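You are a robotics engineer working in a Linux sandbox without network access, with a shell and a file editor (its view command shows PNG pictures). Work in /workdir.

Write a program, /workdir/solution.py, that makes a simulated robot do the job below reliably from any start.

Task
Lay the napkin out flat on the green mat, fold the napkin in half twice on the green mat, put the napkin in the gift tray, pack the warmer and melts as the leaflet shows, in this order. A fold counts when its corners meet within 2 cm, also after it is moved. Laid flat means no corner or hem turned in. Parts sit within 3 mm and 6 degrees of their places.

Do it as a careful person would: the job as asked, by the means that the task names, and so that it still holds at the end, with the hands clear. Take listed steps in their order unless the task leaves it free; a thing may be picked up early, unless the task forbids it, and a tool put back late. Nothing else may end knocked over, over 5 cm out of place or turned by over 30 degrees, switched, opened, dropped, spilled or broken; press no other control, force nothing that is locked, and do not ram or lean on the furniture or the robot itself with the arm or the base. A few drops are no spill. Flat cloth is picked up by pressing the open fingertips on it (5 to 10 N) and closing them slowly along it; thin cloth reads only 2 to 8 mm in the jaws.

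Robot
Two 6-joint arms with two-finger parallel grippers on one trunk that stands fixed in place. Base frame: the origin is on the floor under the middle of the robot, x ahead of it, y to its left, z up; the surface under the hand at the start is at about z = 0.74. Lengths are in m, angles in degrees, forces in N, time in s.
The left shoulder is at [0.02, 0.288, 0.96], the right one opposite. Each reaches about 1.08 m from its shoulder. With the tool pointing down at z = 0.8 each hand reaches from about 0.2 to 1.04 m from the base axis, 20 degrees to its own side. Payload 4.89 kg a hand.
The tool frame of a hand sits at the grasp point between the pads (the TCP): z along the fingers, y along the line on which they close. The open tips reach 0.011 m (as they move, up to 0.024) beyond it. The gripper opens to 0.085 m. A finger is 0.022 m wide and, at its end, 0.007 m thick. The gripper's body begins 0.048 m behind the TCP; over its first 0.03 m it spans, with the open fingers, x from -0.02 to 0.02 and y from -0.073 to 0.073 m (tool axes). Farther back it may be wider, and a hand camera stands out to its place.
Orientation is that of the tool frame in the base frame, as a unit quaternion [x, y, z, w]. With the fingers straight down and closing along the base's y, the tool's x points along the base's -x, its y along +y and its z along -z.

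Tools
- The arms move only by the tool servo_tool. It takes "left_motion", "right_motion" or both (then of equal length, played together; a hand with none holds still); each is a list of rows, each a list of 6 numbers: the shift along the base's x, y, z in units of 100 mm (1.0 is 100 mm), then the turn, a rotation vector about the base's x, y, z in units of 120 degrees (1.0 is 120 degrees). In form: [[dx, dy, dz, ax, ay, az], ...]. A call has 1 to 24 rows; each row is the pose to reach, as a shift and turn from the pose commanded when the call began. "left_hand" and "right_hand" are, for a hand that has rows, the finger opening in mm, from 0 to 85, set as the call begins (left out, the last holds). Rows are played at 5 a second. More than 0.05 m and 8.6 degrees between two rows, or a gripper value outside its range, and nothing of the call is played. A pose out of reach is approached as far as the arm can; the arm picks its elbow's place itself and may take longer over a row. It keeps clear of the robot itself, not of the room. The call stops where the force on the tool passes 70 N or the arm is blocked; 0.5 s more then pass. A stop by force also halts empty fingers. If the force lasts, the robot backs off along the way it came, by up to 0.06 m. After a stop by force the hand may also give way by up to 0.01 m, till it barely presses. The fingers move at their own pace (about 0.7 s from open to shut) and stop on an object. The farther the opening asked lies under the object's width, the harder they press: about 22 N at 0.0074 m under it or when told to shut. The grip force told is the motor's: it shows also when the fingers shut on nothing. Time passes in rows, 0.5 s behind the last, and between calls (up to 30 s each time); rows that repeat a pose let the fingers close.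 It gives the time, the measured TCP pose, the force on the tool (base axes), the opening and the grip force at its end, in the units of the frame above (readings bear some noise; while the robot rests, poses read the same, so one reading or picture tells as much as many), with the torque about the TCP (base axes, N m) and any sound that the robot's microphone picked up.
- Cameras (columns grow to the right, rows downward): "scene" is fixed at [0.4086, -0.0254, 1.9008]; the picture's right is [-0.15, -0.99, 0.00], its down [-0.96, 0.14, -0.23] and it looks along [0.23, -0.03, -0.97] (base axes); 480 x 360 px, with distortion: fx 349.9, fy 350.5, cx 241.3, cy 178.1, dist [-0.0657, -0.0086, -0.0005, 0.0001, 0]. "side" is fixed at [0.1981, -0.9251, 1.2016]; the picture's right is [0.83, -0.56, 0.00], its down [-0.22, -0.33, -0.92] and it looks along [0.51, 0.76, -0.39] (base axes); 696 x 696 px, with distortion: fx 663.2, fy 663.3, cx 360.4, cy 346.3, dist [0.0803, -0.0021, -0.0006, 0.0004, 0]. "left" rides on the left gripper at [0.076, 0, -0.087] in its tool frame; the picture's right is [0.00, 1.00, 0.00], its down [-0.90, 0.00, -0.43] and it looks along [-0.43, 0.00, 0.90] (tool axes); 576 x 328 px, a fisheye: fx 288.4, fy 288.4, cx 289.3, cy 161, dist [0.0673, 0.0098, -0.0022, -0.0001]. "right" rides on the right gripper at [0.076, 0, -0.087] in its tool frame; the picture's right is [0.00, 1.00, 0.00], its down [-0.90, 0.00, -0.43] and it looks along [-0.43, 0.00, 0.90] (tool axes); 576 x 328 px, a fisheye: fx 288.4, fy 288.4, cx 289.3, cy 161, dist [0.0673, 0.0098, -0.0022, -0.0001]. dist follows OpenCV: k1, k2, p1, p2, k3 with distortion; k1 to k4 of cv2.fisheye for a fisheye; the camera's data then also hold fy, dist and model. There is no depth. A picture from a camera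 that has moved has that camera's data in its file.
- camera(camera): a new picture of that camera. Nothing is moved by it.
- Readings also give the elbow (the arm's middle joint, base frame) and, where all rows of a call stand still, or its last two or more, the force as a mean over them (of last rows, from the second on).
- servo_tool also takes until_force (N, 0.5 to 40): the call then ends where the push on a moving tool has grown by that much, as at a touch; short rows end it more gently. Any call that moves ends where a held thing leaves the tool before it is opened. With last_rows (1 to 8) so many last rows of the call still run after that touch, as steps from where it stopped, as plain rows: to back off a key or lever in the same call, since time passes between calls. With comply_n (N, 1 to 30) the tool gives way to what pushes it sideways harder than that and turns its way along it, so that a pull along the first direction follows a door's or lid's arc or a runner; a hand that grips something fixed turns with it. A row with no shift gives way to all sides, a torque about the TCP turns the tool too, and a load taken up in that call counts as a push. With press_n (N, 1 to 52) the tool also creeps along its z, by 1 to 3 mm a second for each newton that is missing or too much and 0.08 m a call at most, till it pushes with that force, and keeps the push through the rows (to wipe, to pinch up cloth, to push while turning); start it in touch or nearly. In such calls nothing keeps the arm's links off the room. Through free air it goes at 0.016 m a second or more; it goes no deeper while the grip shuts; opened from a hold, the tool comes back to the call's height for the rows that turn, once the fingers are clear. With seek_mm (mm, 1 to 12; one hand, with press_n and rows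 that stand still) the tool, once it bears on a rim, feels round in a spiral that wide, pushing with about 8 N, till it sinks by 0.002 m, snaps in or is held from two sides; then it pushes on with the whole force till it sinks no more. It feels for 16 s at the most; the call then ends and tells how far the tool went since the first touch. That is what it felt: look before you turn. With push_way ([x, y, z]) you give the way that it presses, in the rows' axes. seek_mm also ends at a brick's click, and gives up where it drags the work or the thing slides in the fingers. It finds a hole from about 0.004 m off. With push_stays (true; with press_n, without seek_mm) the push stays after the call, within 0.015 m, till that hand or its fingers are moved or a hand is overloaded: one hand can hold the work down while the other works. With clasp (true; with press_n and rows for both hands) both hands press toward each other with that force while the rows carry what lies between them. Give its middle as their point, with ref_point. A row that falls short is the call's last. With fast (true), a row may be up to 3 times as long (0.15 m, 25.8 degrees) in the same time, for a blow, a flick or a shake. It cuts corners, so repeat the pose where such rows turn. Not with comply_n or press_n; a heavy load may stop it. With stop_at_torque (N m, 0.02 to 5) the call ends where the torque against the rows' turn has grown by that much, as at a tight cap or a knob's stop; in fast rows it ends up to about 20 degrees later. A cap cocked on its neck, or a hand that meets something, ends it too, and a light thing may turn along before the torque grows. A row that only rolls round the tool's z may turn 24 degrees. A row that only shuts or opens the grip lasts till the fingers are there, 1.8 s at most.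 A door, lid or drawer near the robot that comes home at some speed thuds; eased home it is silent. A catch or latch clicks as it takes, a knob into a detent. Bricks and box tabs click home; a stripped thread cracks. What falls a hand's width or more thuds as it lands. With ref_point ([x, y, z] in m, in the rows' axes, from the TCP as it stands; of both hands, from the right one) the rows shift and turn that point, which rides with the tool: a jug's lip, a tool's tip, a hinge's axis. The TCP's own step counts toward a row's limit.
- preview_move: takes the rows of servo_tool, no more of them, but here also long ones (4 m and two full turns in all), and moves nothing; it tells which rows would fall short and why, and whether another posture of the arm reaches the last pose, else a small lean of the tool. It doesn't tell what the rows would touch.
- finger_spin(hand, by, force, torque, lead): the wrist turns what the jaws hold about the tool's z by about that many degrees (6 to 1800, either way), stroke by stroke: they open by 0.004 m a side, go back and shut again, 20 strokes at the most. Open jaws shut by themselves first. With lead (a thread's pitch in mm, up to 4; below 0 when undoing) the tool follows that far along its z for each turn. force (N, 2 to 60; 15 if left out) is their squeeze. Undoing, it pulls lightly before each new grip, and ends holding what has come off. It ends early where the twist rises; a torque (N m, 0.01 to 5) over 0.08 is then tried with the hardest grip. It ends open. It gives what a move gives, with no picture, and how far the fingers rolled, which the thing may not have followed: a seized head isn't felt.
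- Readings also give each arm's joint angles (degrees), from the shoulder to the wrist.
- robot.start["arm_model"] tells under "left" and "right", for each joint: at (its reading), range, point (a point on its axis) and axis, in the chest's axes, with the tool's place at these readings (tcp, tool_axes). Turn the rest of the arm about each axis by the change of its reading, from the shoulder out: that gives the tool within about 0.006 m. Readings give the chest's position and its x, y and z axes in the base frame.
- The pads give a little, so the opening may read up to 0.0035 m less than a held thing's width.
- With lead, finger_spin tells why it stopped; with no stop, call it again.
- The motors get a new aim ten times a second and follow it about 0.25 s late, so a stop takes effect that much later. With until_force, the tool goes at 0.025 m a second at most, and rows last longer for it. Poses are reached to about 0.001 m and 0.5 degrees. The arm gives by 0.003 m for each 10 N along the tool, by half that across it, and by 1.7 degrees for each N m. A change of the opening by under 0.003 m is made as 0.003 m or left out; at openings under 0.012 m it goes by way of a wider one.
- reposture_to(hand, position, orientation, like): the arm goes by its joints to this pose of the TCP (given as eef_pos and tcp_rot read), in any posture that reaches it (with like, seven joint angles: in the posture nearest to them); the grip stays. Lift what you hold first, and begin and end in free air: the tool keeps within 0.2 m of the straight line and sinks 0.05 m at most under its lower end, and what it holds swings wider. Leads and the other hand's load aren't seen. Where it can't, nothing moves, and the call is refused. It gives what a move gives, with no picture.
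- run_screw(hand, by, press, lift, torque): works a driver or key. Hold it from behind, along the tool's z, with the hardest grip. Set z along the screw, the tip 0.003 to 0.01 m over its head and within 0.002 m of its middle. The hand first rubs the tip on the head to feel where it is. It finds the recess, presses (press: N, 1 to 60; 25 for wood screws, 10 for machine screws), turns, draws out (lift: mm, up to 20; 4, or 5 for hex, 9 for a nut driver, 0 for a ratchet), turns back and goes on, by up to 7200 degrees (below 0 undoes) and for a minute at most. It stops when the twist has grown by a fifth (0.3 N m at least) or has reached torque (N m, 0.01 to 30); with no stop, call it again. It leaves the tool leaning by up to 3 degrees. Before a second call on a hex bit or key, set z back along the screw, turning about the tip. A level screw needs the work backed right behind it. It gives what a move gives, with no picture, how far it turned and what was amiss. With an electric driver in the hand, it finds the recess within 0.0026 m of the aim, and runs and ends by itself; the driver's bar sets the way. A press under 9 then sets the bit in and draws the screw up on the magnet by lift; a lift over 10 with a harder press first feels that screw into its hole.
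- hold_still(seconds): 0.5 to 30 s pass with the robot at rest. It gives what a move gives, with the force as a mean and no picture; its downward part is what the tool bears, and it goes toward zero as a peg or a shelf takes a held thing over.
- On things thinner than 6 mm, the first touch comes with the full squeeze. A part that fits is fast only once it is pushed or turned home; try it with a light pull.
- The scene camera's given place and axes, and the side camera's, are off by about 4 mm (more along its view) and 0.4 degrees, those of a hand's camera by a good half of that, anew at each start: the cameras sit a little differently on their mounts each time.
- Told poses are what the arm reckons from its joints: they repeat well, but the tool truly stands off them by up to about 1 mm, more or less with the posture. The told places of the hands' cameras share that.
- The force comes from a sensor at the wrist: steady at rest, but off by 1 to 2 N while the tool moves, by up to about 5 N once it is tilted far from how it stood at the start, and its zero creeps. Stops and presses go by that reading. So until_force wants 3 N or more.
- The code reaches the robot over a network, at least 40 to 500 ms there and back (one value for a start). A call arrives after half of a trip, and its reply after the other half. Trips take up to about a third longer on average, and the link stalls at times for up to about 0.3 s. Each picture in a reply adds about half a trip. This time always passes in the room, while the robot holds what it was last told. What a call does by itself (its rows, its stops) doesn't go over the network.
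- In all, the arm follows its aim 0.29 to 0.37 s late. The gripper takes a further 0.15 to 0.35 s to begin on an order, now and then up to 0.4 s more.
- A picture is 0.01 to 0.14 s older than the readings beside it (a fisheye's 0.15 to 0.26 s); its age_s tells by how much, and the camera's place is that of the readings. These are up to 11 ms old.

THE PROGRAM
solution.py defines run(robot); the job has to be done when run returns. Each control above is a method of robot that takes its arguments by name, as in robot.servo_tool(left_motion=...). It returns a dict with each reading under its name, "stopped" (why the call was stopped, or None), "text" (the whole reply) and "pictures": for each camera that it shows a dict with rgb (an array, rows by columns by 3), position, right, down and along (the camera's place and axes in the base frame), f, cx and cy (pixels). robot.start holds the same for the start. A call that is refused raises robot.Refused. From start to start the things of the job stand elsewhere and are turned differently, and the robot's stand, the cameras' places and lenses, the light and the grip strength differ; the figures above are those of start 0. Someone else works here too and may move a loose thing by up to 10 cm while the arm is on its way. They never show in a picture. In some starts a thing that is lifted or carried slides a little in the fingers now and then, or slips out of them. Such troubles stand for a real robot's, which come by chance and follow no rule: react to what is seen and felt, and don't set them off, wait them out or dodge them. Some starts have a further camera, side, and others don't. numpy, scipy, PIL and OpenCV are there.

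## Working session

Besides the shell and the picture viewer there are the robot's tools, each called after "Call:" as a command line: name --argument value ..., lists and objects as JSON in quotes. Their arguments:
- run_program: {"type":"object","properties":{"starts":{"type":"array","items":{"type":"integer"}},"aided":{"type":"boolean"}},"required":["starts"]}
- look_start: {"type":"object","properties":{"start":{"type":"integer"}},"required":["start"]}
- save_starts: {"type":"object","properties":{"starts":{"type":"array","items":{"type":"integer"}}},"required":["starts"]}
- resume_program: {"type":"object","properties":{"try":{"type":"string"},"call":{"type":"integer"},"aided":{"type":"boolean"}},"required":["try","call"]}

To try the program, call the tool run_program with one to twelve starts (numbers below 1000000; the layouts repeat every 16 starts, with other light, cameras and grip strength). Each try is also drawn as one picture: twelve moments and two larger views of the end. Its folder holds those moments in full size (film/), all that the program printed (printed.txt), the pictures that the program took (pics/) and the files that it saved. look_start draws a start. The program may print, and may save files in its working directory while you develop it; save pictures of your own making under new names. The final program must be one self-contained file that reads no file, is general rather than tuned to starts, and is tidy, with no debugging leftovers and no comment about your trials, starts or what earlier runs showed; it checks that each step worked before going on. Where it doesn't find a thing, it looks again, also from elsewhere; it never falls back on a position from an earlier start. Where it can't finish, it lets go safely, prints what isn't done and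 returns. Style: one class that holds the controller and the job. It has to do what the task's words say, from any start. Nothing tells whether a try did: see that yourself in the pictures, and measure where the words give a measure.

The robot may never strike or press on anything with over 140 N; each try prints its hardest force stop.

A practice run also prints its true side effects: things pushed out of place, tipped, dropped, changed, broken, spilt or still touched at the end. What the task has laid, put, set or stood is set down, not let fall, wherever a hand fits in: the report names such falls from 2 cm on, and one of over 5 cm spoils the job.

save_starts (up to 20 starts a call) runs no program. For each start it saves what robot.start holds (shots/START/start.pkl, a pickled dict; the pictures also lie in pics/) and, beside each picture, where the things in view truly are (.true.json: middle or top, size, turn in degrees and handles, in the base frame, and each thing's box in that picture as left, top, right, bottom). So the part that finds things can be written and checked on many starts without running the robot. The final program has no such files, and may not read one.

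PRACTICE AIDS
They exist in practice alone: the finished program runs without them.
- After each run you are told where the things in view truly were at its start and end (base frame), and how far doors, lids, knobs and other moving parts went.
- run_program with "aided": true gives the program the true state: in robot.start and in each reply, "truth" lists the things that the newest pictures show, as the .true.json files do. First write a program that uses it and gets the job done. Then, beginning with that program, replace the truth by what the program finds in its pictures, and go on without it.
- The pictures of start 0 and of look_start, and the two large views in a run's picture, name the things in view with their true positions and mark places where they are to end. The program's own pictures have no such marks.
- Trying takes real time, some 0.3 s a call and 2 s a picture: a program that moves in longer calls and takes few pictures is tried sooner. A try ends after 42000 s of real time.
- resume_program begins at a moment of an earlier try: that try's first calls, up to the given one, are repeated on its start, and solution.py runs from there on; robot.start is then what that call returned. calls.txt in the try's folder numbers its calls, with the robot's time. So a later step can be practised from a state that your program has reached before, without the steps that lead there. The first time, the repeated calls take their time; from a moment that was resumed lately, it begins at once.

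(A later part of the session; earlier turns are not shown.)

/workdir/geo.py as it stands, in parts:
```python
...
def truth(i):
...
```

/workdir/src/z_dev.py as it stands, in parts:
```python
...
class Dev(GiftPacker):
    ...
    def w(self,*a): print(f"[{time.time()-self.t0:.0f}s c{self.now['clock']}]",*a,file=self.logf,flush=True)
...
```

```bash
cd /workdir && cat src/g_job.py src/z_dev.py src/run32.py
```

```text
    # ------------------------------------------------------------------ the job

    def find_mat(self):
        pics = [self.unmasked(camera, self.robot.start["pictures"][camera]) for camera in ("scene", "left")]
        for xy in ((0.55, 0.15), (0.7, 0.35), (0.7, 0.0)):
            self.mat = self.spot_mat(pics)
            if self.mat is not None:
                return True
            pics.append(self.view(np.array(xy), 1.15, 0, "left"))
        return False

    def get_bearings(self):
        """Find the mat and the tray, and learn how both hand cameras sit."""
        if not self.find_mat():
            return False
        self.go({"left": self.park("left")})
        if not self.find_tray():
            return False
        self.go({"right": [self.raised("right", 0.95), self.aim("right", self.on_mat(-0.2, -0.62), 1.0)]})
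        self.fit_sockets("left")
        mat = self.spot_mat([self.survey()])
        self.mat = self.mat if mat is None else mat
        return True

    def leeway(self):
        """How much a measure of the napkin may exceed its limit: more as the time for doing it again runs out."""
        return np.interp(self.now["clock"] / PATIENCE, [0.5, 0.95, 1.0], [1.0, 1.25, 2.5])

    def folds_in(self, cloth, before):
        """How often the napkin is folded: as often as before or once more. 0 if it lies flat, None if it is amiss."""
        if self.unflatness(cloth) < min(self.leeway(), 1.5):
            return 0
        if before in (0, 1) and self.misfold(cloth, 1) < self.leeway():
            return 1
        if before in (1, 2) and self.misfold(cloth, 2) < self.leeway() and self.stagger_on_mat(cloth) < self.leeway():
            return 2
        return None

    def pack_napkin(self):
        """Spread, fold and stow the napkin. Each look at it decides what comes next."""
        folds = None
        while self.now["clock"] < NAPKIN_TIME:
            cloth = self.see_cloth(self.survey())
            if cloth is None:
                folds = None
                if not self.fetch():
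                    return False
                continue
            before, folds = folds, self.folds_in(cloth, folds)
            self.describe(cloth, folds)
            if folds is None and before is not None and cloth["area"] < 0.07:
                done = self.open_up(cloth, folded=True)
            elif folds is None:
                done = self.spread(cloth)
            elif folds < 2:
                done = self.turn_over(cloth) if folds else self.drape(cloth)
            else:
                done = self.find_tray() and self.stow(cloth)
                stagger = self.stagger_in_tray() if done else np.inf
                if self.keep(stagger):  #D
                    continue  #D
                if stagger < self.leeway():
                    self.doubts += ["the napkin's corners may not meet within 2 cm"] * int(stagger > 1.1)
                    return True
            if not done:
                self.note("abandon", shot=True)
                self.abandon()
        return False

    def clear_hands(self):
        self.go({hand: [self.raised(hand, 0.9), self.park(hand)] for hand in HANDS})

    def work(self):
        steps = {"finding the mat and the tray": self.get_bearings, "the napkin": self.pack_napkin,
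                 "finding the sockets": self.find_tray}
        steps.update({"the " + name: partial(self.pack, name) for name in PARTS})
        try:
            for name, step in list(steps.items()):
                if not step():
                    break
                del steps[name]
        except self.robot.Refused as refusal:
            print("The robot refused a move:", refusal)
            self.put_down()
        if self.mat is not None:
            self.clear_hands()
        print("Not done: " + ", ".join(steps) if steps else "The gift tray is packed.", *self.doubts, sep="\n")

    def put_down(self):
        """Lower whatever a hand still holds until it touches, and let it go."""
        for hand in HANDS:
            if self.now[hand + "_grasp_force"] > 2:
                pose = self.pose(hand)
                self.go({hand: pose + (TABLE + TIP - pose[2]) * UP}, speed=0.025, until_force=5)
                self.stay([hand], grip=min(1000 * self.width(hand) + 12, 85))


def run(robot):
    GiftPacker(robot).work()


import time, json, os
class Dev(GiftPacker):
    CAP=5400; STEPS=[]; BACK=0.037; IRON=True
    STROKE=[(0.016,0.01,0.0),(0.024,0.022,0.004),(0.035,0.02,0.01),(0.042,0.013,0.014),(0.046,0.006,0.016)]
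    def __init__(self, robot):
        super().__init__(robot); self.t0=time.time(); self.k=0; self.truth=robot.start.get('truth'); self.logf=open('log.txt','w'); self.released=None; self.npic=0
    def w(self,*a): print(f"[{time.time()-self.t0:.0f}s c{self.now['clock']}]",*a,file=self.logf,flush=True)
    def call(self,name,**a):
        if time.time()-self.t0>self.CAP: raise TimeoutError
        r=super().call(name,**a); n=self.now
        self.w('  ',name,{k:(len(v) if k.endswith('motion') else v) for k,v in a.items()},'STOP '+str(r) if r else '',*[f"|{h[0]} {np.round(self.pose(h),4).tolist()[:3]}{np.round(self.pose(h)[3:]).tolist()} F{n[h+'_ft_force']} w{n[h+'_width']} g{n[h+'_grasp_force']}" for h in HANDS if h+'_motion' in a])
        known=('clock','left','right','chest')
        for line in n['text'].split('\n'):
            if not line.startswith(known): self.w('      TEXT',line[:300])
        return r
    def look(self,camera):
        r=self.robot.camera(camera=camera); self.truth=r.get('truth') or self.truth; self.npic+=1
        self.w('   look',camera,self.npic); self.pic=self.unmasked(camera,r['pictures'][camera])
        with open('truth.txt','a') as f: print(json.dumps({'cam':camera,'n':self.npic,'pos':list(self.pic['position']),'truth':r.get('truth'),'mat':None if self.mat is None else list(self.mat),**{h:[list(self.pose(h)),self.width(h)] for h in HANDS}}),file=f)
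        return self.pic
    def shots(self,hands=HANDS):
        for h in hands: self.look(h)
    def true(self,name):
        for t in self.truth or []:
            if t['name']==name and 'top' not in t: return t
    def describe(self,cloth,folds):
        corners,(sides,stray)=self.corners(cloth),self.measure(cloth)
        self.note(f"SEEN {folds} "+" ".join("%.1f"%c["flaw"] for c in corners)+f" {np.round(sides*1000).astype(int)} {stray:.3f}",cloth,[c["tip"] for c in corners])
    def note(self,text,cloth=None,marks=(),side=False,shot=False):
        if shot: self.shots()
        if side:
            try: self.look('side')
            except Exception: self.look('scene')
        n=self.true('napkin'); self.k+=1
        self.w(f'N{self.k}',text,'' if cloth is None else f"area {cloth['area']:.4f}",'' if not n else f"TRUE open {n['lies_open']} top {n['top_z']} "+str(np.round((np.array(n['own_corners'])-[*self.mat,TABLE])*1000).astype(int).tolist()))
        if cloth is not None:
            im=cloth['rgb'].astype(np.uint8).copy(); o=cloth['xy'][0,0]
            px=lambda p:(int((p[1]-o[1])/CELL),int((p[0]-o[0])/CELL))
            for p in marks: cv2.circle(im,px(p),7,(0,0,255),2)
            if n:
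                for p in n['own_corners']: cv2.circle(im,px(p),3,(0,255,255),-1)
            im=np.ascontiguousarray(im[::-1,::-1][50:,40:]); cv2.putText(im,text[:30],(3,50),0,0.7,(255,255,255),2)
            cv2.imwrite(f'n{self.k:02d}.png',im[...,::-1])
TN={'tealight':'beeswax tealight','warmer':'melt warmer','dish':'warmer dish',**{k+' melt':k+' wax melt' for k in ('red','pink','orange','purple','green')}}
def _report(self,name,what,state,*more):
    t=self.true(TN[name])
    self.w('P',name,what,None if state is None else f"{np.round(state[:3]*1000,1).tolist()} tilt {tilt_of(state):.0f}",*more,'' if not t else f"TRUE {t['centre']} {t['tilt']}"+('' if state is None else f" err {np.round((state[:3]-t['centre'])*1000,1).tolist()}"))
Dev.report=_report; Dev.OFF={}
def _go(self,paths,speed=0.24,grip=None,**o):
    r=GiftPacker.go(self,paths,speed,grip,**o)
    for h,p in paths.items():
        d=self.pose(h)-np.atleast_2d(p)[-1]
        if not r and (norm(d[:3])>0.004 or norm(d[3:])>2.5): self.w('SHORT',h,np.round(d,3).tolist())
    return r
Dev.go=_go
def start_no(): return int(os.getcwd().split('start')[-1].split('_')[0].split('/')[0]) if 'start' in os.getcwd() else 0
def run(robot):
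    c=Dev(robot); c.fits=[]; c.CAP=5700; c.keep=lambda s: (c.w('GATE tray',round(float(s),2)),True)[1]
    folds_in=c.folds_in
    def lenient(cloth,before):
        c.w('GATE flat %.2f f1 %.2f f2 %.2f'%(c.unflatness(cloth),c.misfold(cloth,1),c.misfold(cloth,2)))
        if before in (1,2) and c.misfold(cloth,2)<1.5:
            s=c.stagger_on_mat(cloth); c.w('GATE mat',round(float(s),2)); return 2 if s<1.4 else None
        return folds_in(cloth,before)
    c.folds_in=lenient
    try: c.work()
    except TimeoutError: print('cap')
```

```bash
cd /workdir && for s in 92; do echo "== $s"; grep -v "servo_tool\|look\|TEXT" runs/051_start$s/log.txt | cut -c1-200; done; grep -n "" runs/051_start92/log.txt | sed -n '50,84p' | cut -c1-260
```

```text
== 92
[68s c21.6] calib right [531.5, -106.9, 0.0, 0.0, 0.0, 1.1, -2.0, 0.9, -3.3, 1.7, -4.9, -0.0] 0.900702007226553
[136s c43.3] calib left [531.2, -106.1, 0.0, 0.0, 0.0, -10.9, 1.0, 0.5, 1.9, 2.9, -5.0, -11.3] 0.8976613696319207
[153s c47.9] GATE flat 11.68 f1 14.90 f2 5.95
[153s c47.9] N1 SEEN None 1.4 8.5 2.5 2.8 [113 156 128 252] 0.033 area 0.0274 TRUE open 0.23 top 0.803 [[-55, 100, 3], [-17, -12, 1], [-7, 24, 61], [161, 53, 1]]
[153s c47.9] N2 tip area 0.0274 TRUE open 0.23 top 0.803 [[-55, 100, 3], [-17, -12, 1], [-7, 24, 61], [161, 53, 1]]
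[506s c72.2] N3 trail L=0.334 area 0.0383 TRUE open 0.32 top 0.779 [[207, 127, 2], [-46, 33, 1], [-74, -19, 1], [41, 24, 1]]
[538s c77.7] N4 tip area 0.0383 TRUE open 0.32 top 0.779 [[207, 127, 2], [-46, 33, 1], [-74, -19, 1], [41, 24, 1]]
[832s c110.5] N5 trail L=0.421 area 0.0461 TRUE open 0.42 top 0.765 [[-133, -91, 1], [-77, 120, 1], [254, 129, 10], [-45, 44, 0]]
[1189s c130.5] N6 abandon  TRUE open 0.1 top 1.047 [[-320, -149, 114], [-314, 76, 8], [-335, 198, 294], [-330, -102, 181]]
[1306s c141.1] GATE flat 11.34 f1 17.95 f2 12.48
[1306s c141.1] N7 SEEN None 0.4 3.3 2.9 1.3 [311 120 350 290] 0.035 area 0.0680 TRUE open 0.59 top 0.78 [[-11, -178, 1], [-154, 77, 1], [109, 198, 2], [16, -94, 1]]
[1306s c141.1] hem 3 [np.float64(6.2), np.float64(11.2), np.float64(4.8), np.float64(5.4)]
[1620s c166.7] SHORT right [-0.0, -0.001, -0.005, -0.354, -0.081, -0.405]
[1646s c168.8] N8 hang span 0.261  TRUE open 0.1 top 1.102 [[-22, -165, 61], [-45, -146, 362], [-47, 147, 358], [-31, 127, 56]]
[1770s c184.2] GATE flat 0.89 f1 13.76 f2 11.14
[1770s c184.2] N9 SEEN 0 0.2 0.3 0.9 0.4 [330 323 318 326] 0.010 area 0.1090 TRUE open 0.95 top 0.752 [[118, -158, 1], [-208, -151, 4], [-204, 179, 11], [124, 161, 1]]
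[1782s c187.5] N10 tips [[112, -157], [125, 158], [-199, 188], [-206, -151]]  TRUE open 0.95 top 0.752 [[118, -158, 1], [-208, -151, 4], [-204, 179, 11], [124, 161, 1]]
[1984s c203.7] N11 hang 0.2936928587056104  TRUE open 0.07 top 0.941 [[140, 88, 39], [-188, 73, 36], [-196, 98, 38], [131, 88, 37]]
[2079s c213.6] GATE flat 9.26 f1 1.01 f2 11.74
[2079s c213.6] N12 SEEN None 0.4 0.2 0.2 1.0 [164 339 159 333] 0.010 area 0.0572 TRUE open 0.49 top 0.752 [[143, 14, 2], [-187, 22, 1], [-193, 22, 11], [134, 20, 2]]
[2079s c213.6] N13 tip area 0.0572 TRUE open 0.49 top 0.752 [[143, 14, 2], [-187, 22, 1], [-193, 22, 11], [134, 20, 2]]
[2270s c231.9] SHORT left [-0.0, -0.0, -0.005, 0.0, -0.324, -0.114]
[2431s c241.8] N14 trail L=0.385p area 0.0457 TRUE open 0.39 top 0.783 [[15, -10, 1], [-114, -53, 1], [12, -30, 7], [244, 126, 0]]
[2468s c247.1] N15 tip area 0.0457 TRUE open 0.39 top 0.783 [[15, -10, 1], [-114, -53, 1], [12, -30, 7], [244, 126, 0]]
[2805s c276.5] N16 trail L=0.422 area 0.0557 TRUE open 0.46 top 0.773 [[-5, -33, 3], [250, 129, 25], [-42, 59, 1], [-162, -39, 1]]
[3014s c296.0] N17 abandon  TRUE open 0.14 top 1.03 [[-329, 60, 18], [-343, 228, 289], [-343, -15, 77], [-338, -146, 171]]
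[3092s c306.8] GATE flat 8.85 f1 18.27 f2 14.75
[3092s c306.8] N18 SEEN None 3.2 4.7 1.6 1.8 [218 167 384 209] 0.045 area 0.0571 TRUE open 0.48 top 0.772 [[-43, 20, 4], [100, 215, 14], [12, -23, 2], [6, -162, 1]]
[3092s c306.8] N19 tip area 0.0571 TRUE open 0.48 top 0.772 [[-43, 20, 4], [100, 215, 14], [12, -23, 2], [6, -162, 1]]
[3266s c328.1] N20 trail L=0.438 area 0.0564 TRUE open 0.48 top 0.769 [[-68, 81, 4], [227, 124, 28], [-50, 24, 1], [-163, -73, 6]]
[3517s c345.9] N21 abandon  TRUE open 0.19 top 0.986 [[-351, -36, 65], [-344, 221, 246], [-387, 63, -38], [-331, -155, 131]]
[3616s c356.9] GATE flat 13.06 f1 20.68 f2 14.83
[3616s c356.9] N22 SEEN None 0.4 1.7 4.6 1.9 [259  87 386 292] 0.024 area 0.0587 TRUE open 0.5 top 0.77 [[-20, -71, 1], [72, 214, 16], [-128, 24, 8], [15, -189, 7]]
[3616s c356.9] N23 tip area 0.0587 TRUE open 0.5 top 0.77 [[-20, -71, 1], [72, 214, 16], [-128, 24, 8], [15, -189, 7]]
[3929s c381.5] N24 trail L=0.318 area 0.0268 TRUE open 0.24 top 0.77 [[56, 117, 1], [-12, -30, 6], [255, 116, 22], [-27, -21, 2]]
[3957s c387.0] N25 tip area 0.0268 TRUE open 0.24 top 0.77 [[56, 117, 1], [-12, -30, 6], [255, 116, 22], [-27, -21, 2]]
[4295s c412.2] N26 trail L=0.334 area 0.0339 TRUE open 0.29 top 0.776 [[163, 54, 8], [-104, 54, 15], [-59, -7, 4], [174, 47, 1]]
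[4325s c417.7] N27 tip area 0.0339 TRUE open 0.29 top 0.776 [[163, 54, 8], [-104, 54, 15], [-59, -7, 4], [174, 47, 1]]
[4656s c445.5] N28 trail L=0.397p area 0.0505 TRUE open 0.43 top 0.771 [[-20, 111, 7], [249, 166, 26], [-48, 41, 1], [-126, -61, 10]]
[4693s c451.0] N29 tip area 0.0505 TRUE open 0.43 top 0.771 [[-20, 111, 7], [249, 166, 26], [-48, 41, 1], [-126, -61, 10]]
[4933s c481.0] N30 trail L=0.414 area 0.0507 TRUE open 0.45 top 0.771 [[-53, 56, 1], [-97, -145, 16], [-56, 161, 4], [251, 129, 23]]
[5185s c502.5] N31 abandon  TRUE open 0.15 top 1.047 [[-392, -45, 95], [-388, -159, 221], [-394, -52, 112], [-334, 194, 302]]
[5268s c513.1] GATE flat 16.89 f1 26.57 f2 14.53
[5268s c513.1] N32 SEEN None 5.6 4.2 8.1 3.3 [381  94 347  14] 0.138 area 0.0444 TRUE open 0.38 top 0.788 [[-108, -48, 8], [3, -168, 12], [-98, -52, 8], [88, 200, 12]]
[5268s c513.1] N33 tip area 0.0444 TRUE open 0.38 top 0.788 [[-108, -48, 8], [3, -168, 12], [-98, -52, 8], [88, 200, 12]]
[5467s c539.4] N34 trail L=0.432 area 0.0562 TRUE open 0.47 top 0.776 [[-13, -43, 2], [242, 125, 34], [-11, 11, 3], [-186, 2, 1]]
[5668s c557.9] N35 abandon  TRUE open 0.14 top 1.033 [[-337, 53, 8], [-342, 226, 290], [-347, -12, 80], [-347, -156, 169]]
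50:[524s c74.0]    servo_tool {'left_motion': 1, 'left_hand': 36.0}  |l [0.8284, 0.37, 0.7779][20.0, 0.0, -0.0] F[-0.5, 0.3, 0.0] w0.0359 g0.0
51:[532s c75.3]    servo_tool {'left_motion': 3}  |l [0.8282, 0.3698, 0.8494][20.0, 0.0, -0.0] F[-0.4, 0.5, -0.8] w0.0359 g0.0
52:[538s c77.7]    servo_tool {'right_motion': 8}  |r [0.4279, -0.1901, 1.0][0.0, 0.0, 0.0] F[0.4, 0.3, 0.2] w0.0853 g0.1
53:[538s c77.7] N4 tip area 0.0383 TRUE open 0.32 top 0.779 [[207, 127, 2], [-46, 33, 1], [-74, -19, 1], [41, 24, 1]]
54:[550s c83.0]    servo_tool {'left_motion': 23, 'left_hand': 38.0}  |l [0.5482, 0.245, 0.838][-154.0, 0.0, 0.0] F[0.3, 0.7, -0.3] w0.0393 g0.1
55:[552s c83.0]    look left 14
56:[566s c85.6]    servo_tool {'left_motion': 4}  |l [0.5482, 0.2443, 0.7685][-153.0, -0.0, -0.0] F[-0.2, 0.6, 0.5] w0.0359 g0.1
57:[583s c87.7]    servo_tool {'press_n': 6, 'left_motion': 3}  |l [0.5482, 0.2442, 0.7644][-153.0, 0.0, -0.0] F[-0.7, -0.1, 5.9] w0.0385 g0.3
58:[644s c93.5]    servo_tool {'press_n': 6, 'left_motion': 1, 'left_hand': 0.0}  |l [0.548, 0.2444, 0.7656][-153.0, 0.0, 0.0] F[0.8, 0.5, 4.7] w0.0023 g7.8
59:[678s c96.7]    servo_tool {'left_motion': 12}  |l [0.4971, 0.2106, 1.2304][-153.0, -0.0, 0.0] F[0.0, 0.7, -1.1] w0.0023 g8.5
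60:[717s c100.4]    servo_tool {'left_motion': 15}  |l [0.3331, 0.1701, 1.2317][-39.0, 1.0, 0.0] F[0.6, 0.5, -0.6] w0.0023 g8.9
61:[761s c104.0]    servo_tool {'left_motion': 14}  |l [0.2483, 0.1498, 0.9733][20.0, 0.0, 0.0] F[0.3, 0.2, -0.1] w0.0023 g8.6
62:[805s c108.2]    servo_tool {'left_motion': 17}  |l [0.8285, 0.3696, 0.7777][20.0, 0.0, 0.0] F[-0.2, -0.1, -0.2] w0.0023 g8.6
63:[830s c110.5]    servo_tool {'right_motion': 8, 'right_hand': 85.0}  |r [0.408, 0.1295, 1.0198][30.0, -0.0, -0.0] F[0.3, -0.2, 1.3] w0.0853 g0.1
64:[832s c110.5]    look right 15
65:[832s c110.5] N5 trail L=0.421 area 0.0461 TRUE open 0.42 top 0.765 [[-133, -91, 1], [-77, 120, 1], [254, 129, 10], [-45, 44, 0]]
66:[869s c113.3]    servo_tool {'right_motion': 9, 'right_hand': 38.0}  |r [0.5503, 0.2173, 0.8377][88.0, -0.0, -0.0] F[0.1, 0.0, 0.4] w0.038 g0.1
67:[872s c113.3]    look right 16
68:[897s c115.0]    servo_tool {'right_motion': 4}  |r [0.5483, 0.216, 0.7682][89.0, 0.0, -0.0] F[0.0, 0.2, 1.2] w0.038 g0.1
69:[921s c116.4]    servo_tool {'press_n': 6, 'right_motion': 3}  |r [0.5484, 0.2163, 0.7654][89.0, 0.0, -0.0] F[-0.4, -0.3, 2.2] w0.038 g0.4
70:[946s c117.7]    servo_tool {'press_n': 6, 'right_motion': 3}  |r [0.5484, 0.2164, 0.7649][89.0, -0.0, -0.0] F[-1.0, -1.0, 5.4] w0.0385 g0.3
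71:[1057s c123.5]    servo_tool {'press_n': 6, 'right_motion': 1, 'right_hand': 0.0}  |r [0.5488, 0.2167, 0.7659][89.0, -0.0, 0.0] F[0.2, -0.1, 6.8] w0.0021 g4.9
72:[1077s c124.5]    servo_tool {'right_motion': 1}  |r [0.5488, 0.2167, 0.7659][89.0, -0.0, 0.0] F[0.0, -0.2, 6.8] w0.0021 g5.0
73:[1143s c128.2]    servo_tool {'left_motion': 15, 'right_motion': 15}  |l [0.4978, 0.423, 1.073][100.0, 0.0, 0.0] F[0.2, -0.6, -0.8] w0.0023 g8.9 |r [0.4972, 0.1093, 1.0703][80.0, 0.0, -0.0] F[0.4, 0.7, 0.7] w0.0021 g5.0
74:[1181s c130.5]    servo_tool {'left_motion': 10, 'right_motion': 10}  |l [0.2682, 0.4238, 1.0626][100.0, 0.0, -0.0] F[0.8, -0.5, -0.2] w0.0023 g8.4 |r [0.2572, 0.11, 1.0533][80.0, -0.0, -0.0] F[0.8, 0.6, 0.9] w0.0021 g4.6
75:[1185s c130.5]    look left 17
76:[1189s c130.5]    look right 18
77:[1189s c130.5] N6 abandon  TRUE open 0.1 top 1.047 [[-320, -149, 114], [-314, 76, 8], [-335, 198, 294], [-330, -102, 181]]
78:[1259s c134.8]    servo_tool {'left_motion': 16, 'right_motion': 16}  |l [0.6831, 0.4268, 0.7804][100.0, -0.0, -0.0] F[-0.4, -0.1, 0.1] w0.0023 g8.6 |r [0.6738, 0.1132, 0.7801][80.0, -0.0, -0.0] F[-0.1, 0.3, 2.1] w0.0021 g4.9
79:[1280s c136.3]    servo_tool {'left_motion': 1, 'left_hand': 36.0, 'right_motion': 1, 'right_hand': 36.0}  |l [0.683, 0.4269, 0.7801][100.0, -0.0, -0.0] F[-0.2, 0.5, 0.2] w0.0364 g0.3 |r [0.673, 0.1131, 0.7798][80.0, -0.0, -0.0] F[-0.1, -0.2, 1.7] w0.0359 g
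80:[1293s c137.5]    servo_tool {'left_motion': 2, 'right_motion': 2}  |l [0.6826, 0.427, 0.8501][100.0, 0.0, 0.0] F[-0.1, 0.1, -0.8] w0.0364 g0.1 |r [0.6732, 0.1133, 0.8504][80.0, -0.0, -0.0] F[-0.5, -0.2, 0.0] w0.0359 g0.3
81:[1304s c141.1]    servo_tool {'left_motion': 14, 'left_hand': 85.0, 'right_motion': 14, 'right_hand': 85.0}  |l [0.4888, 0.27, 1.17][-0.0, 0.0, 0.0] F[0.6, 0.4, -0.9] w0.0853 g0.1 |r [0.4278, -0.1903, 0.9995][-0.0, 0.0, -0.0] F[0.2, 0.4, 1.1] w0.0853 g0.0
82:[1305s c141.1]    look left 19
83:[1306s c141.1] GATE flat 11.34 f1 17.95 f2 12.48
84:[1306s c141.1] N7 SEEN None 0.4 3.3 2.9 1.3 [311 120 350 290] 0.035 area 0.0680 TRUE open 0.59 top 0.78 [[-11, -178, 1], [-154, 77, 1], [109, 198, 2], [16, -94, 1]]
```

```bash
cd /workdir && grep -h "TEXT" runs/051_*/log.txt | sed 's/.*TEXT//' | sed 's/[0-9.-]\+/#/g' | sort | uniq -c | sort -rn | head -20; grep -n "STOP" runs/051_*/log.txt | cut -c1-330
```

```text
      6  stopped in row # (right hand): the force on the tool changed by as much as was asked; the commanded pose now lies on the row's line, as far along as the tool got
      4  stopped in row # (left hand): the held thing left the tool; the commanded pose is now the measured one
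      3  stopped in row # (right hand): the held thing left the tool; the commanded pose is now the measured one
runs/051_start100/log.txt:143:[2485s c246.0]    servo_tool {'left_motion': 11, 'right_motion': 11} STOP stopped in row 11 (right hand): the held thing left the tool; the commanded pose is now the measured one |l [0.4088, 0.4421, 1.0027][45.0, -0.0, 0.0] F[-0.1, 0.1, 0.1] w0.002 g4.5 |r [0.4092, 0.1536, 1.0028][135.0, 0.0, 0.0] F
runs/051_start88/log.txt:100:[1692s c176.7]    servo_tool {'left_motion': 15, 'right_motion': 15} STOP stopped in row 3 (left hand): the held thing left the tool; the commanded pose is now the measured one |l [0.7263, 0.0391, 0.8538][-45.0, -0.0, 0.0] F[-0.1, -0.4, -0.3] w0.0004 g0.2 |r [0.4607, 0.0495, 0.856][45.0, 0.0, 0.0] F[
runs/051_start88/log.txt:327:[5336s c508.3]    servo_tool {'until_force': 4, 'right_motion': 17} STOP stopped in row 15 (right hand): the force on the tool changed by as much as was asked; the commanded pose now lies on the row's line, as far along as the tool got |r [0.5382, -0.2089, 0.7822][0.0, -0.0, -0.0] F[0.3, 0.6, 1.8] w0
runs/051_start89/log.txt:270:[3732s c384.3]    servo_tool {'until_force': 4, 'right_motion': 17} STOP stopped in row 15 (right hand): the force on the tool changed by as much as was asked; the commanded pose now lies on the row's line, as far along as the tool got |r [0.6819, -0.096, 0.7812][0.0, -0.0, 0.0] F[0.1, -0.6, 1.6] w0.
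runs/051_start90/log.txt:168:[3197s c305.1]    servo_tool {'left_motion': 15, 'right_motion': 15} STOP stopped in row 14 (right hand): the held thing left the tool; the commanded pose is now the measured one |l [0.7391, 0.2607, 1.0693][33.0, 0.0, -0.0] F[0.3, -0.5, -0.8] w0.0024 g15.9 |r [0.7009, 0.0088, 1.0692][124.0, 0.0, -0.0
runs/051_start91/log.txt:246:[3602s c381.1]    servo_tool {'until_force': 4, 'right_motion': 17} STOP stopped in row 15 (right hand): the force on the tool changed by as much as was asked; the commanded pose now lies on the row's line, as far along as the tool got |r [0.6327, -0.1954, 0.7811][-0.0, -0.0, 0.0] F[-1.9, 0.5, 3.5] w
runs/051_start91/log.txt:340:[5601s c559.4]    servo_tool {'left_motion': 15, 'right_motion': 15} STOP stopped in row 12 (right hand): the held thing left the tool; the commanded pose is now the measured one |l [0.7578, 0.2914, 1.0439][-65.0, 0.0, -0.0] F[-0.7, 0.2, -0.6] w0.0024 g20.2 |r [0.6894, 0.0657, 1.0432][25.0, 0.0, -0.0
runs/051_start93/log.txt:258:[3962s c396.1]    servo_tool {'until_force': 4, 'right_motion': 18} STOP stopped in row 16 (right hand): the force on the tool changed by as much as was asked; the commanded pose now lies on the row's line, as far along as the tool got |r [0.5394, -0.0834, 0.7808][0.0, -0.0, 0.0] F[-0.4, -0.1, 1.2] w
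runs/051_start93/log.txt:316:[5256s c524.8]    servo_tool {'left_motion': 14} STOP stopped in row 14 (left hand): the held thing left the tool; the commanded pose is now the measured one |l [0.3874, 0.1712, 1.2313][-39.0, 0.0, -0.0] F[0.9, 0.8, 0.2] w0.0 g0.1
runs/051_start94/log.txt:96:[1653s c175.4]    servo_tool {'left_motion': 15, 'right_motion': 15} STOP stopped in row 15 (left hand): the held thing left the tool; the commanded pose is now the measured one |l [0.6689, 0.3909, 1.0997][45.0, -0.0, 0.0] F[0.0, -1.2, -0.5] w0.0 g0.1 |r [0.666, 0.1014, 1.0995][135.0, 0.0, -0.0] F[0.2
runs/051_start94/log.txt:330:[5269s c525.2]    servo_tool {'until_force': 4, 'right_motion': 17} STOP stopped in row 15 (right hand): the force on the tool changed by as much as was asked; the commanded pose now lies on the row's line, as far along as the tool got |r [0.5778, -0.1011, 0.7807][0.0, -0.0, -0.0] F[0.0, 0.4, 1.9] w0
runs/051_start96/log.txt:325:[5676s c578.7]    servo_tool {'left_motion': 15, 'right_motion': 15} STOP stopped in row 3 (left hand): the held thing left the tool; the commanded pose is now the measured one |l [0.7981, 0.2673, 0.8529][-131.0, 0.0, -0.0] F[-0.1, -0.2, -0.3] w0.0 g36.0 |r [0.5135, 0.2513, 0.8516][-41.0, -0.0, 0.0] 
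runs/051_start97/log.txt:385:[5607s c543.6]    servo_tool {'until_force': 4, 'right_motion': 18} STOP stopped in row 16 (right hand): the force on the tool changed by as much as was asked; the commanded pose now lies on the row's line, as far along as the tool got |r [0.69, -0.1941, 0.7808][0.0, -0.0, 0.0] F[-0.8, -0.4, 2.3] w0.
```

```bash
cd /workdir && for s in 88 89 91 93 94 97; do echo "== $s"; python3 - $s <<'P'
import sys,re,json,ast,numpy as np
s=sys.argv[1]
L=open(f'runs/051_start{s}/log.txt').read().split('\n')
T=[json.loads(l) for l in open(f'runs/051_start{s}/truth.txt')]
mat=np.array(T[-1]['mat'])
tr=[t for r in T for t in (r['truth'] or []) if t['name']=='gift tray']
print('mat',mat.round(4), 'tray', [ (np.round((np.array(t['centre'][:2])-mat)*1000).tolist()) for t in (tr[0],tr[-1])] if tr else None)
i0=[i for i,l in enumerate(L) if 'GATE mat' in l][0]
last=''
for l in L[i0-2:]:
    if 'GATE tray' in l: break
    m=re.findall(r'\|([lr]) \[([^\]]*)\]\[[^\]]*\] F\[([^\]]*)\] w(\S+)',l)
    if m: last=' '.join(f"{h}{np.round((np.array(eval(p))-[*mat,.763])*1000).astype(int).tolist()} w{w}" for h,p,f,w in m)
    if re.search(r'\] N\d+',l) and 'stagger' not in l or 'creases' in l and 'top 0.7'in l and l is L[i0-1]:
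        print(l.split('] ',1)[1].split('TRUE')[0][:26].ljust(26), l.split('top ')[1][5:], last)
P
done
```

```text
== 88
== 89
== 91
== 93
== 94
== 97Traceback (most recent call last):
  File "<stdin>", line 7, in <module>
KeyError: 'centre'
Traceback (most recent call last):
  File "<stdin>", line 7, in <module>
KeyError: 'centre'
Traceback (most recent call last):
  File "<stdin>", line 7, in <module>
KeyError: 'centre'
Traceback (most recent call last):
  File "<stdin>", line 7, in <module>
KeyError: 'centre'
Traceback (most recent call last):
  File "<stdin>", line 7, in <module>
KeyError: 'centre'
Traceback (most recent call last):
  File "<stdin>", line 7, in <module>
KeyError: 'centre'
```

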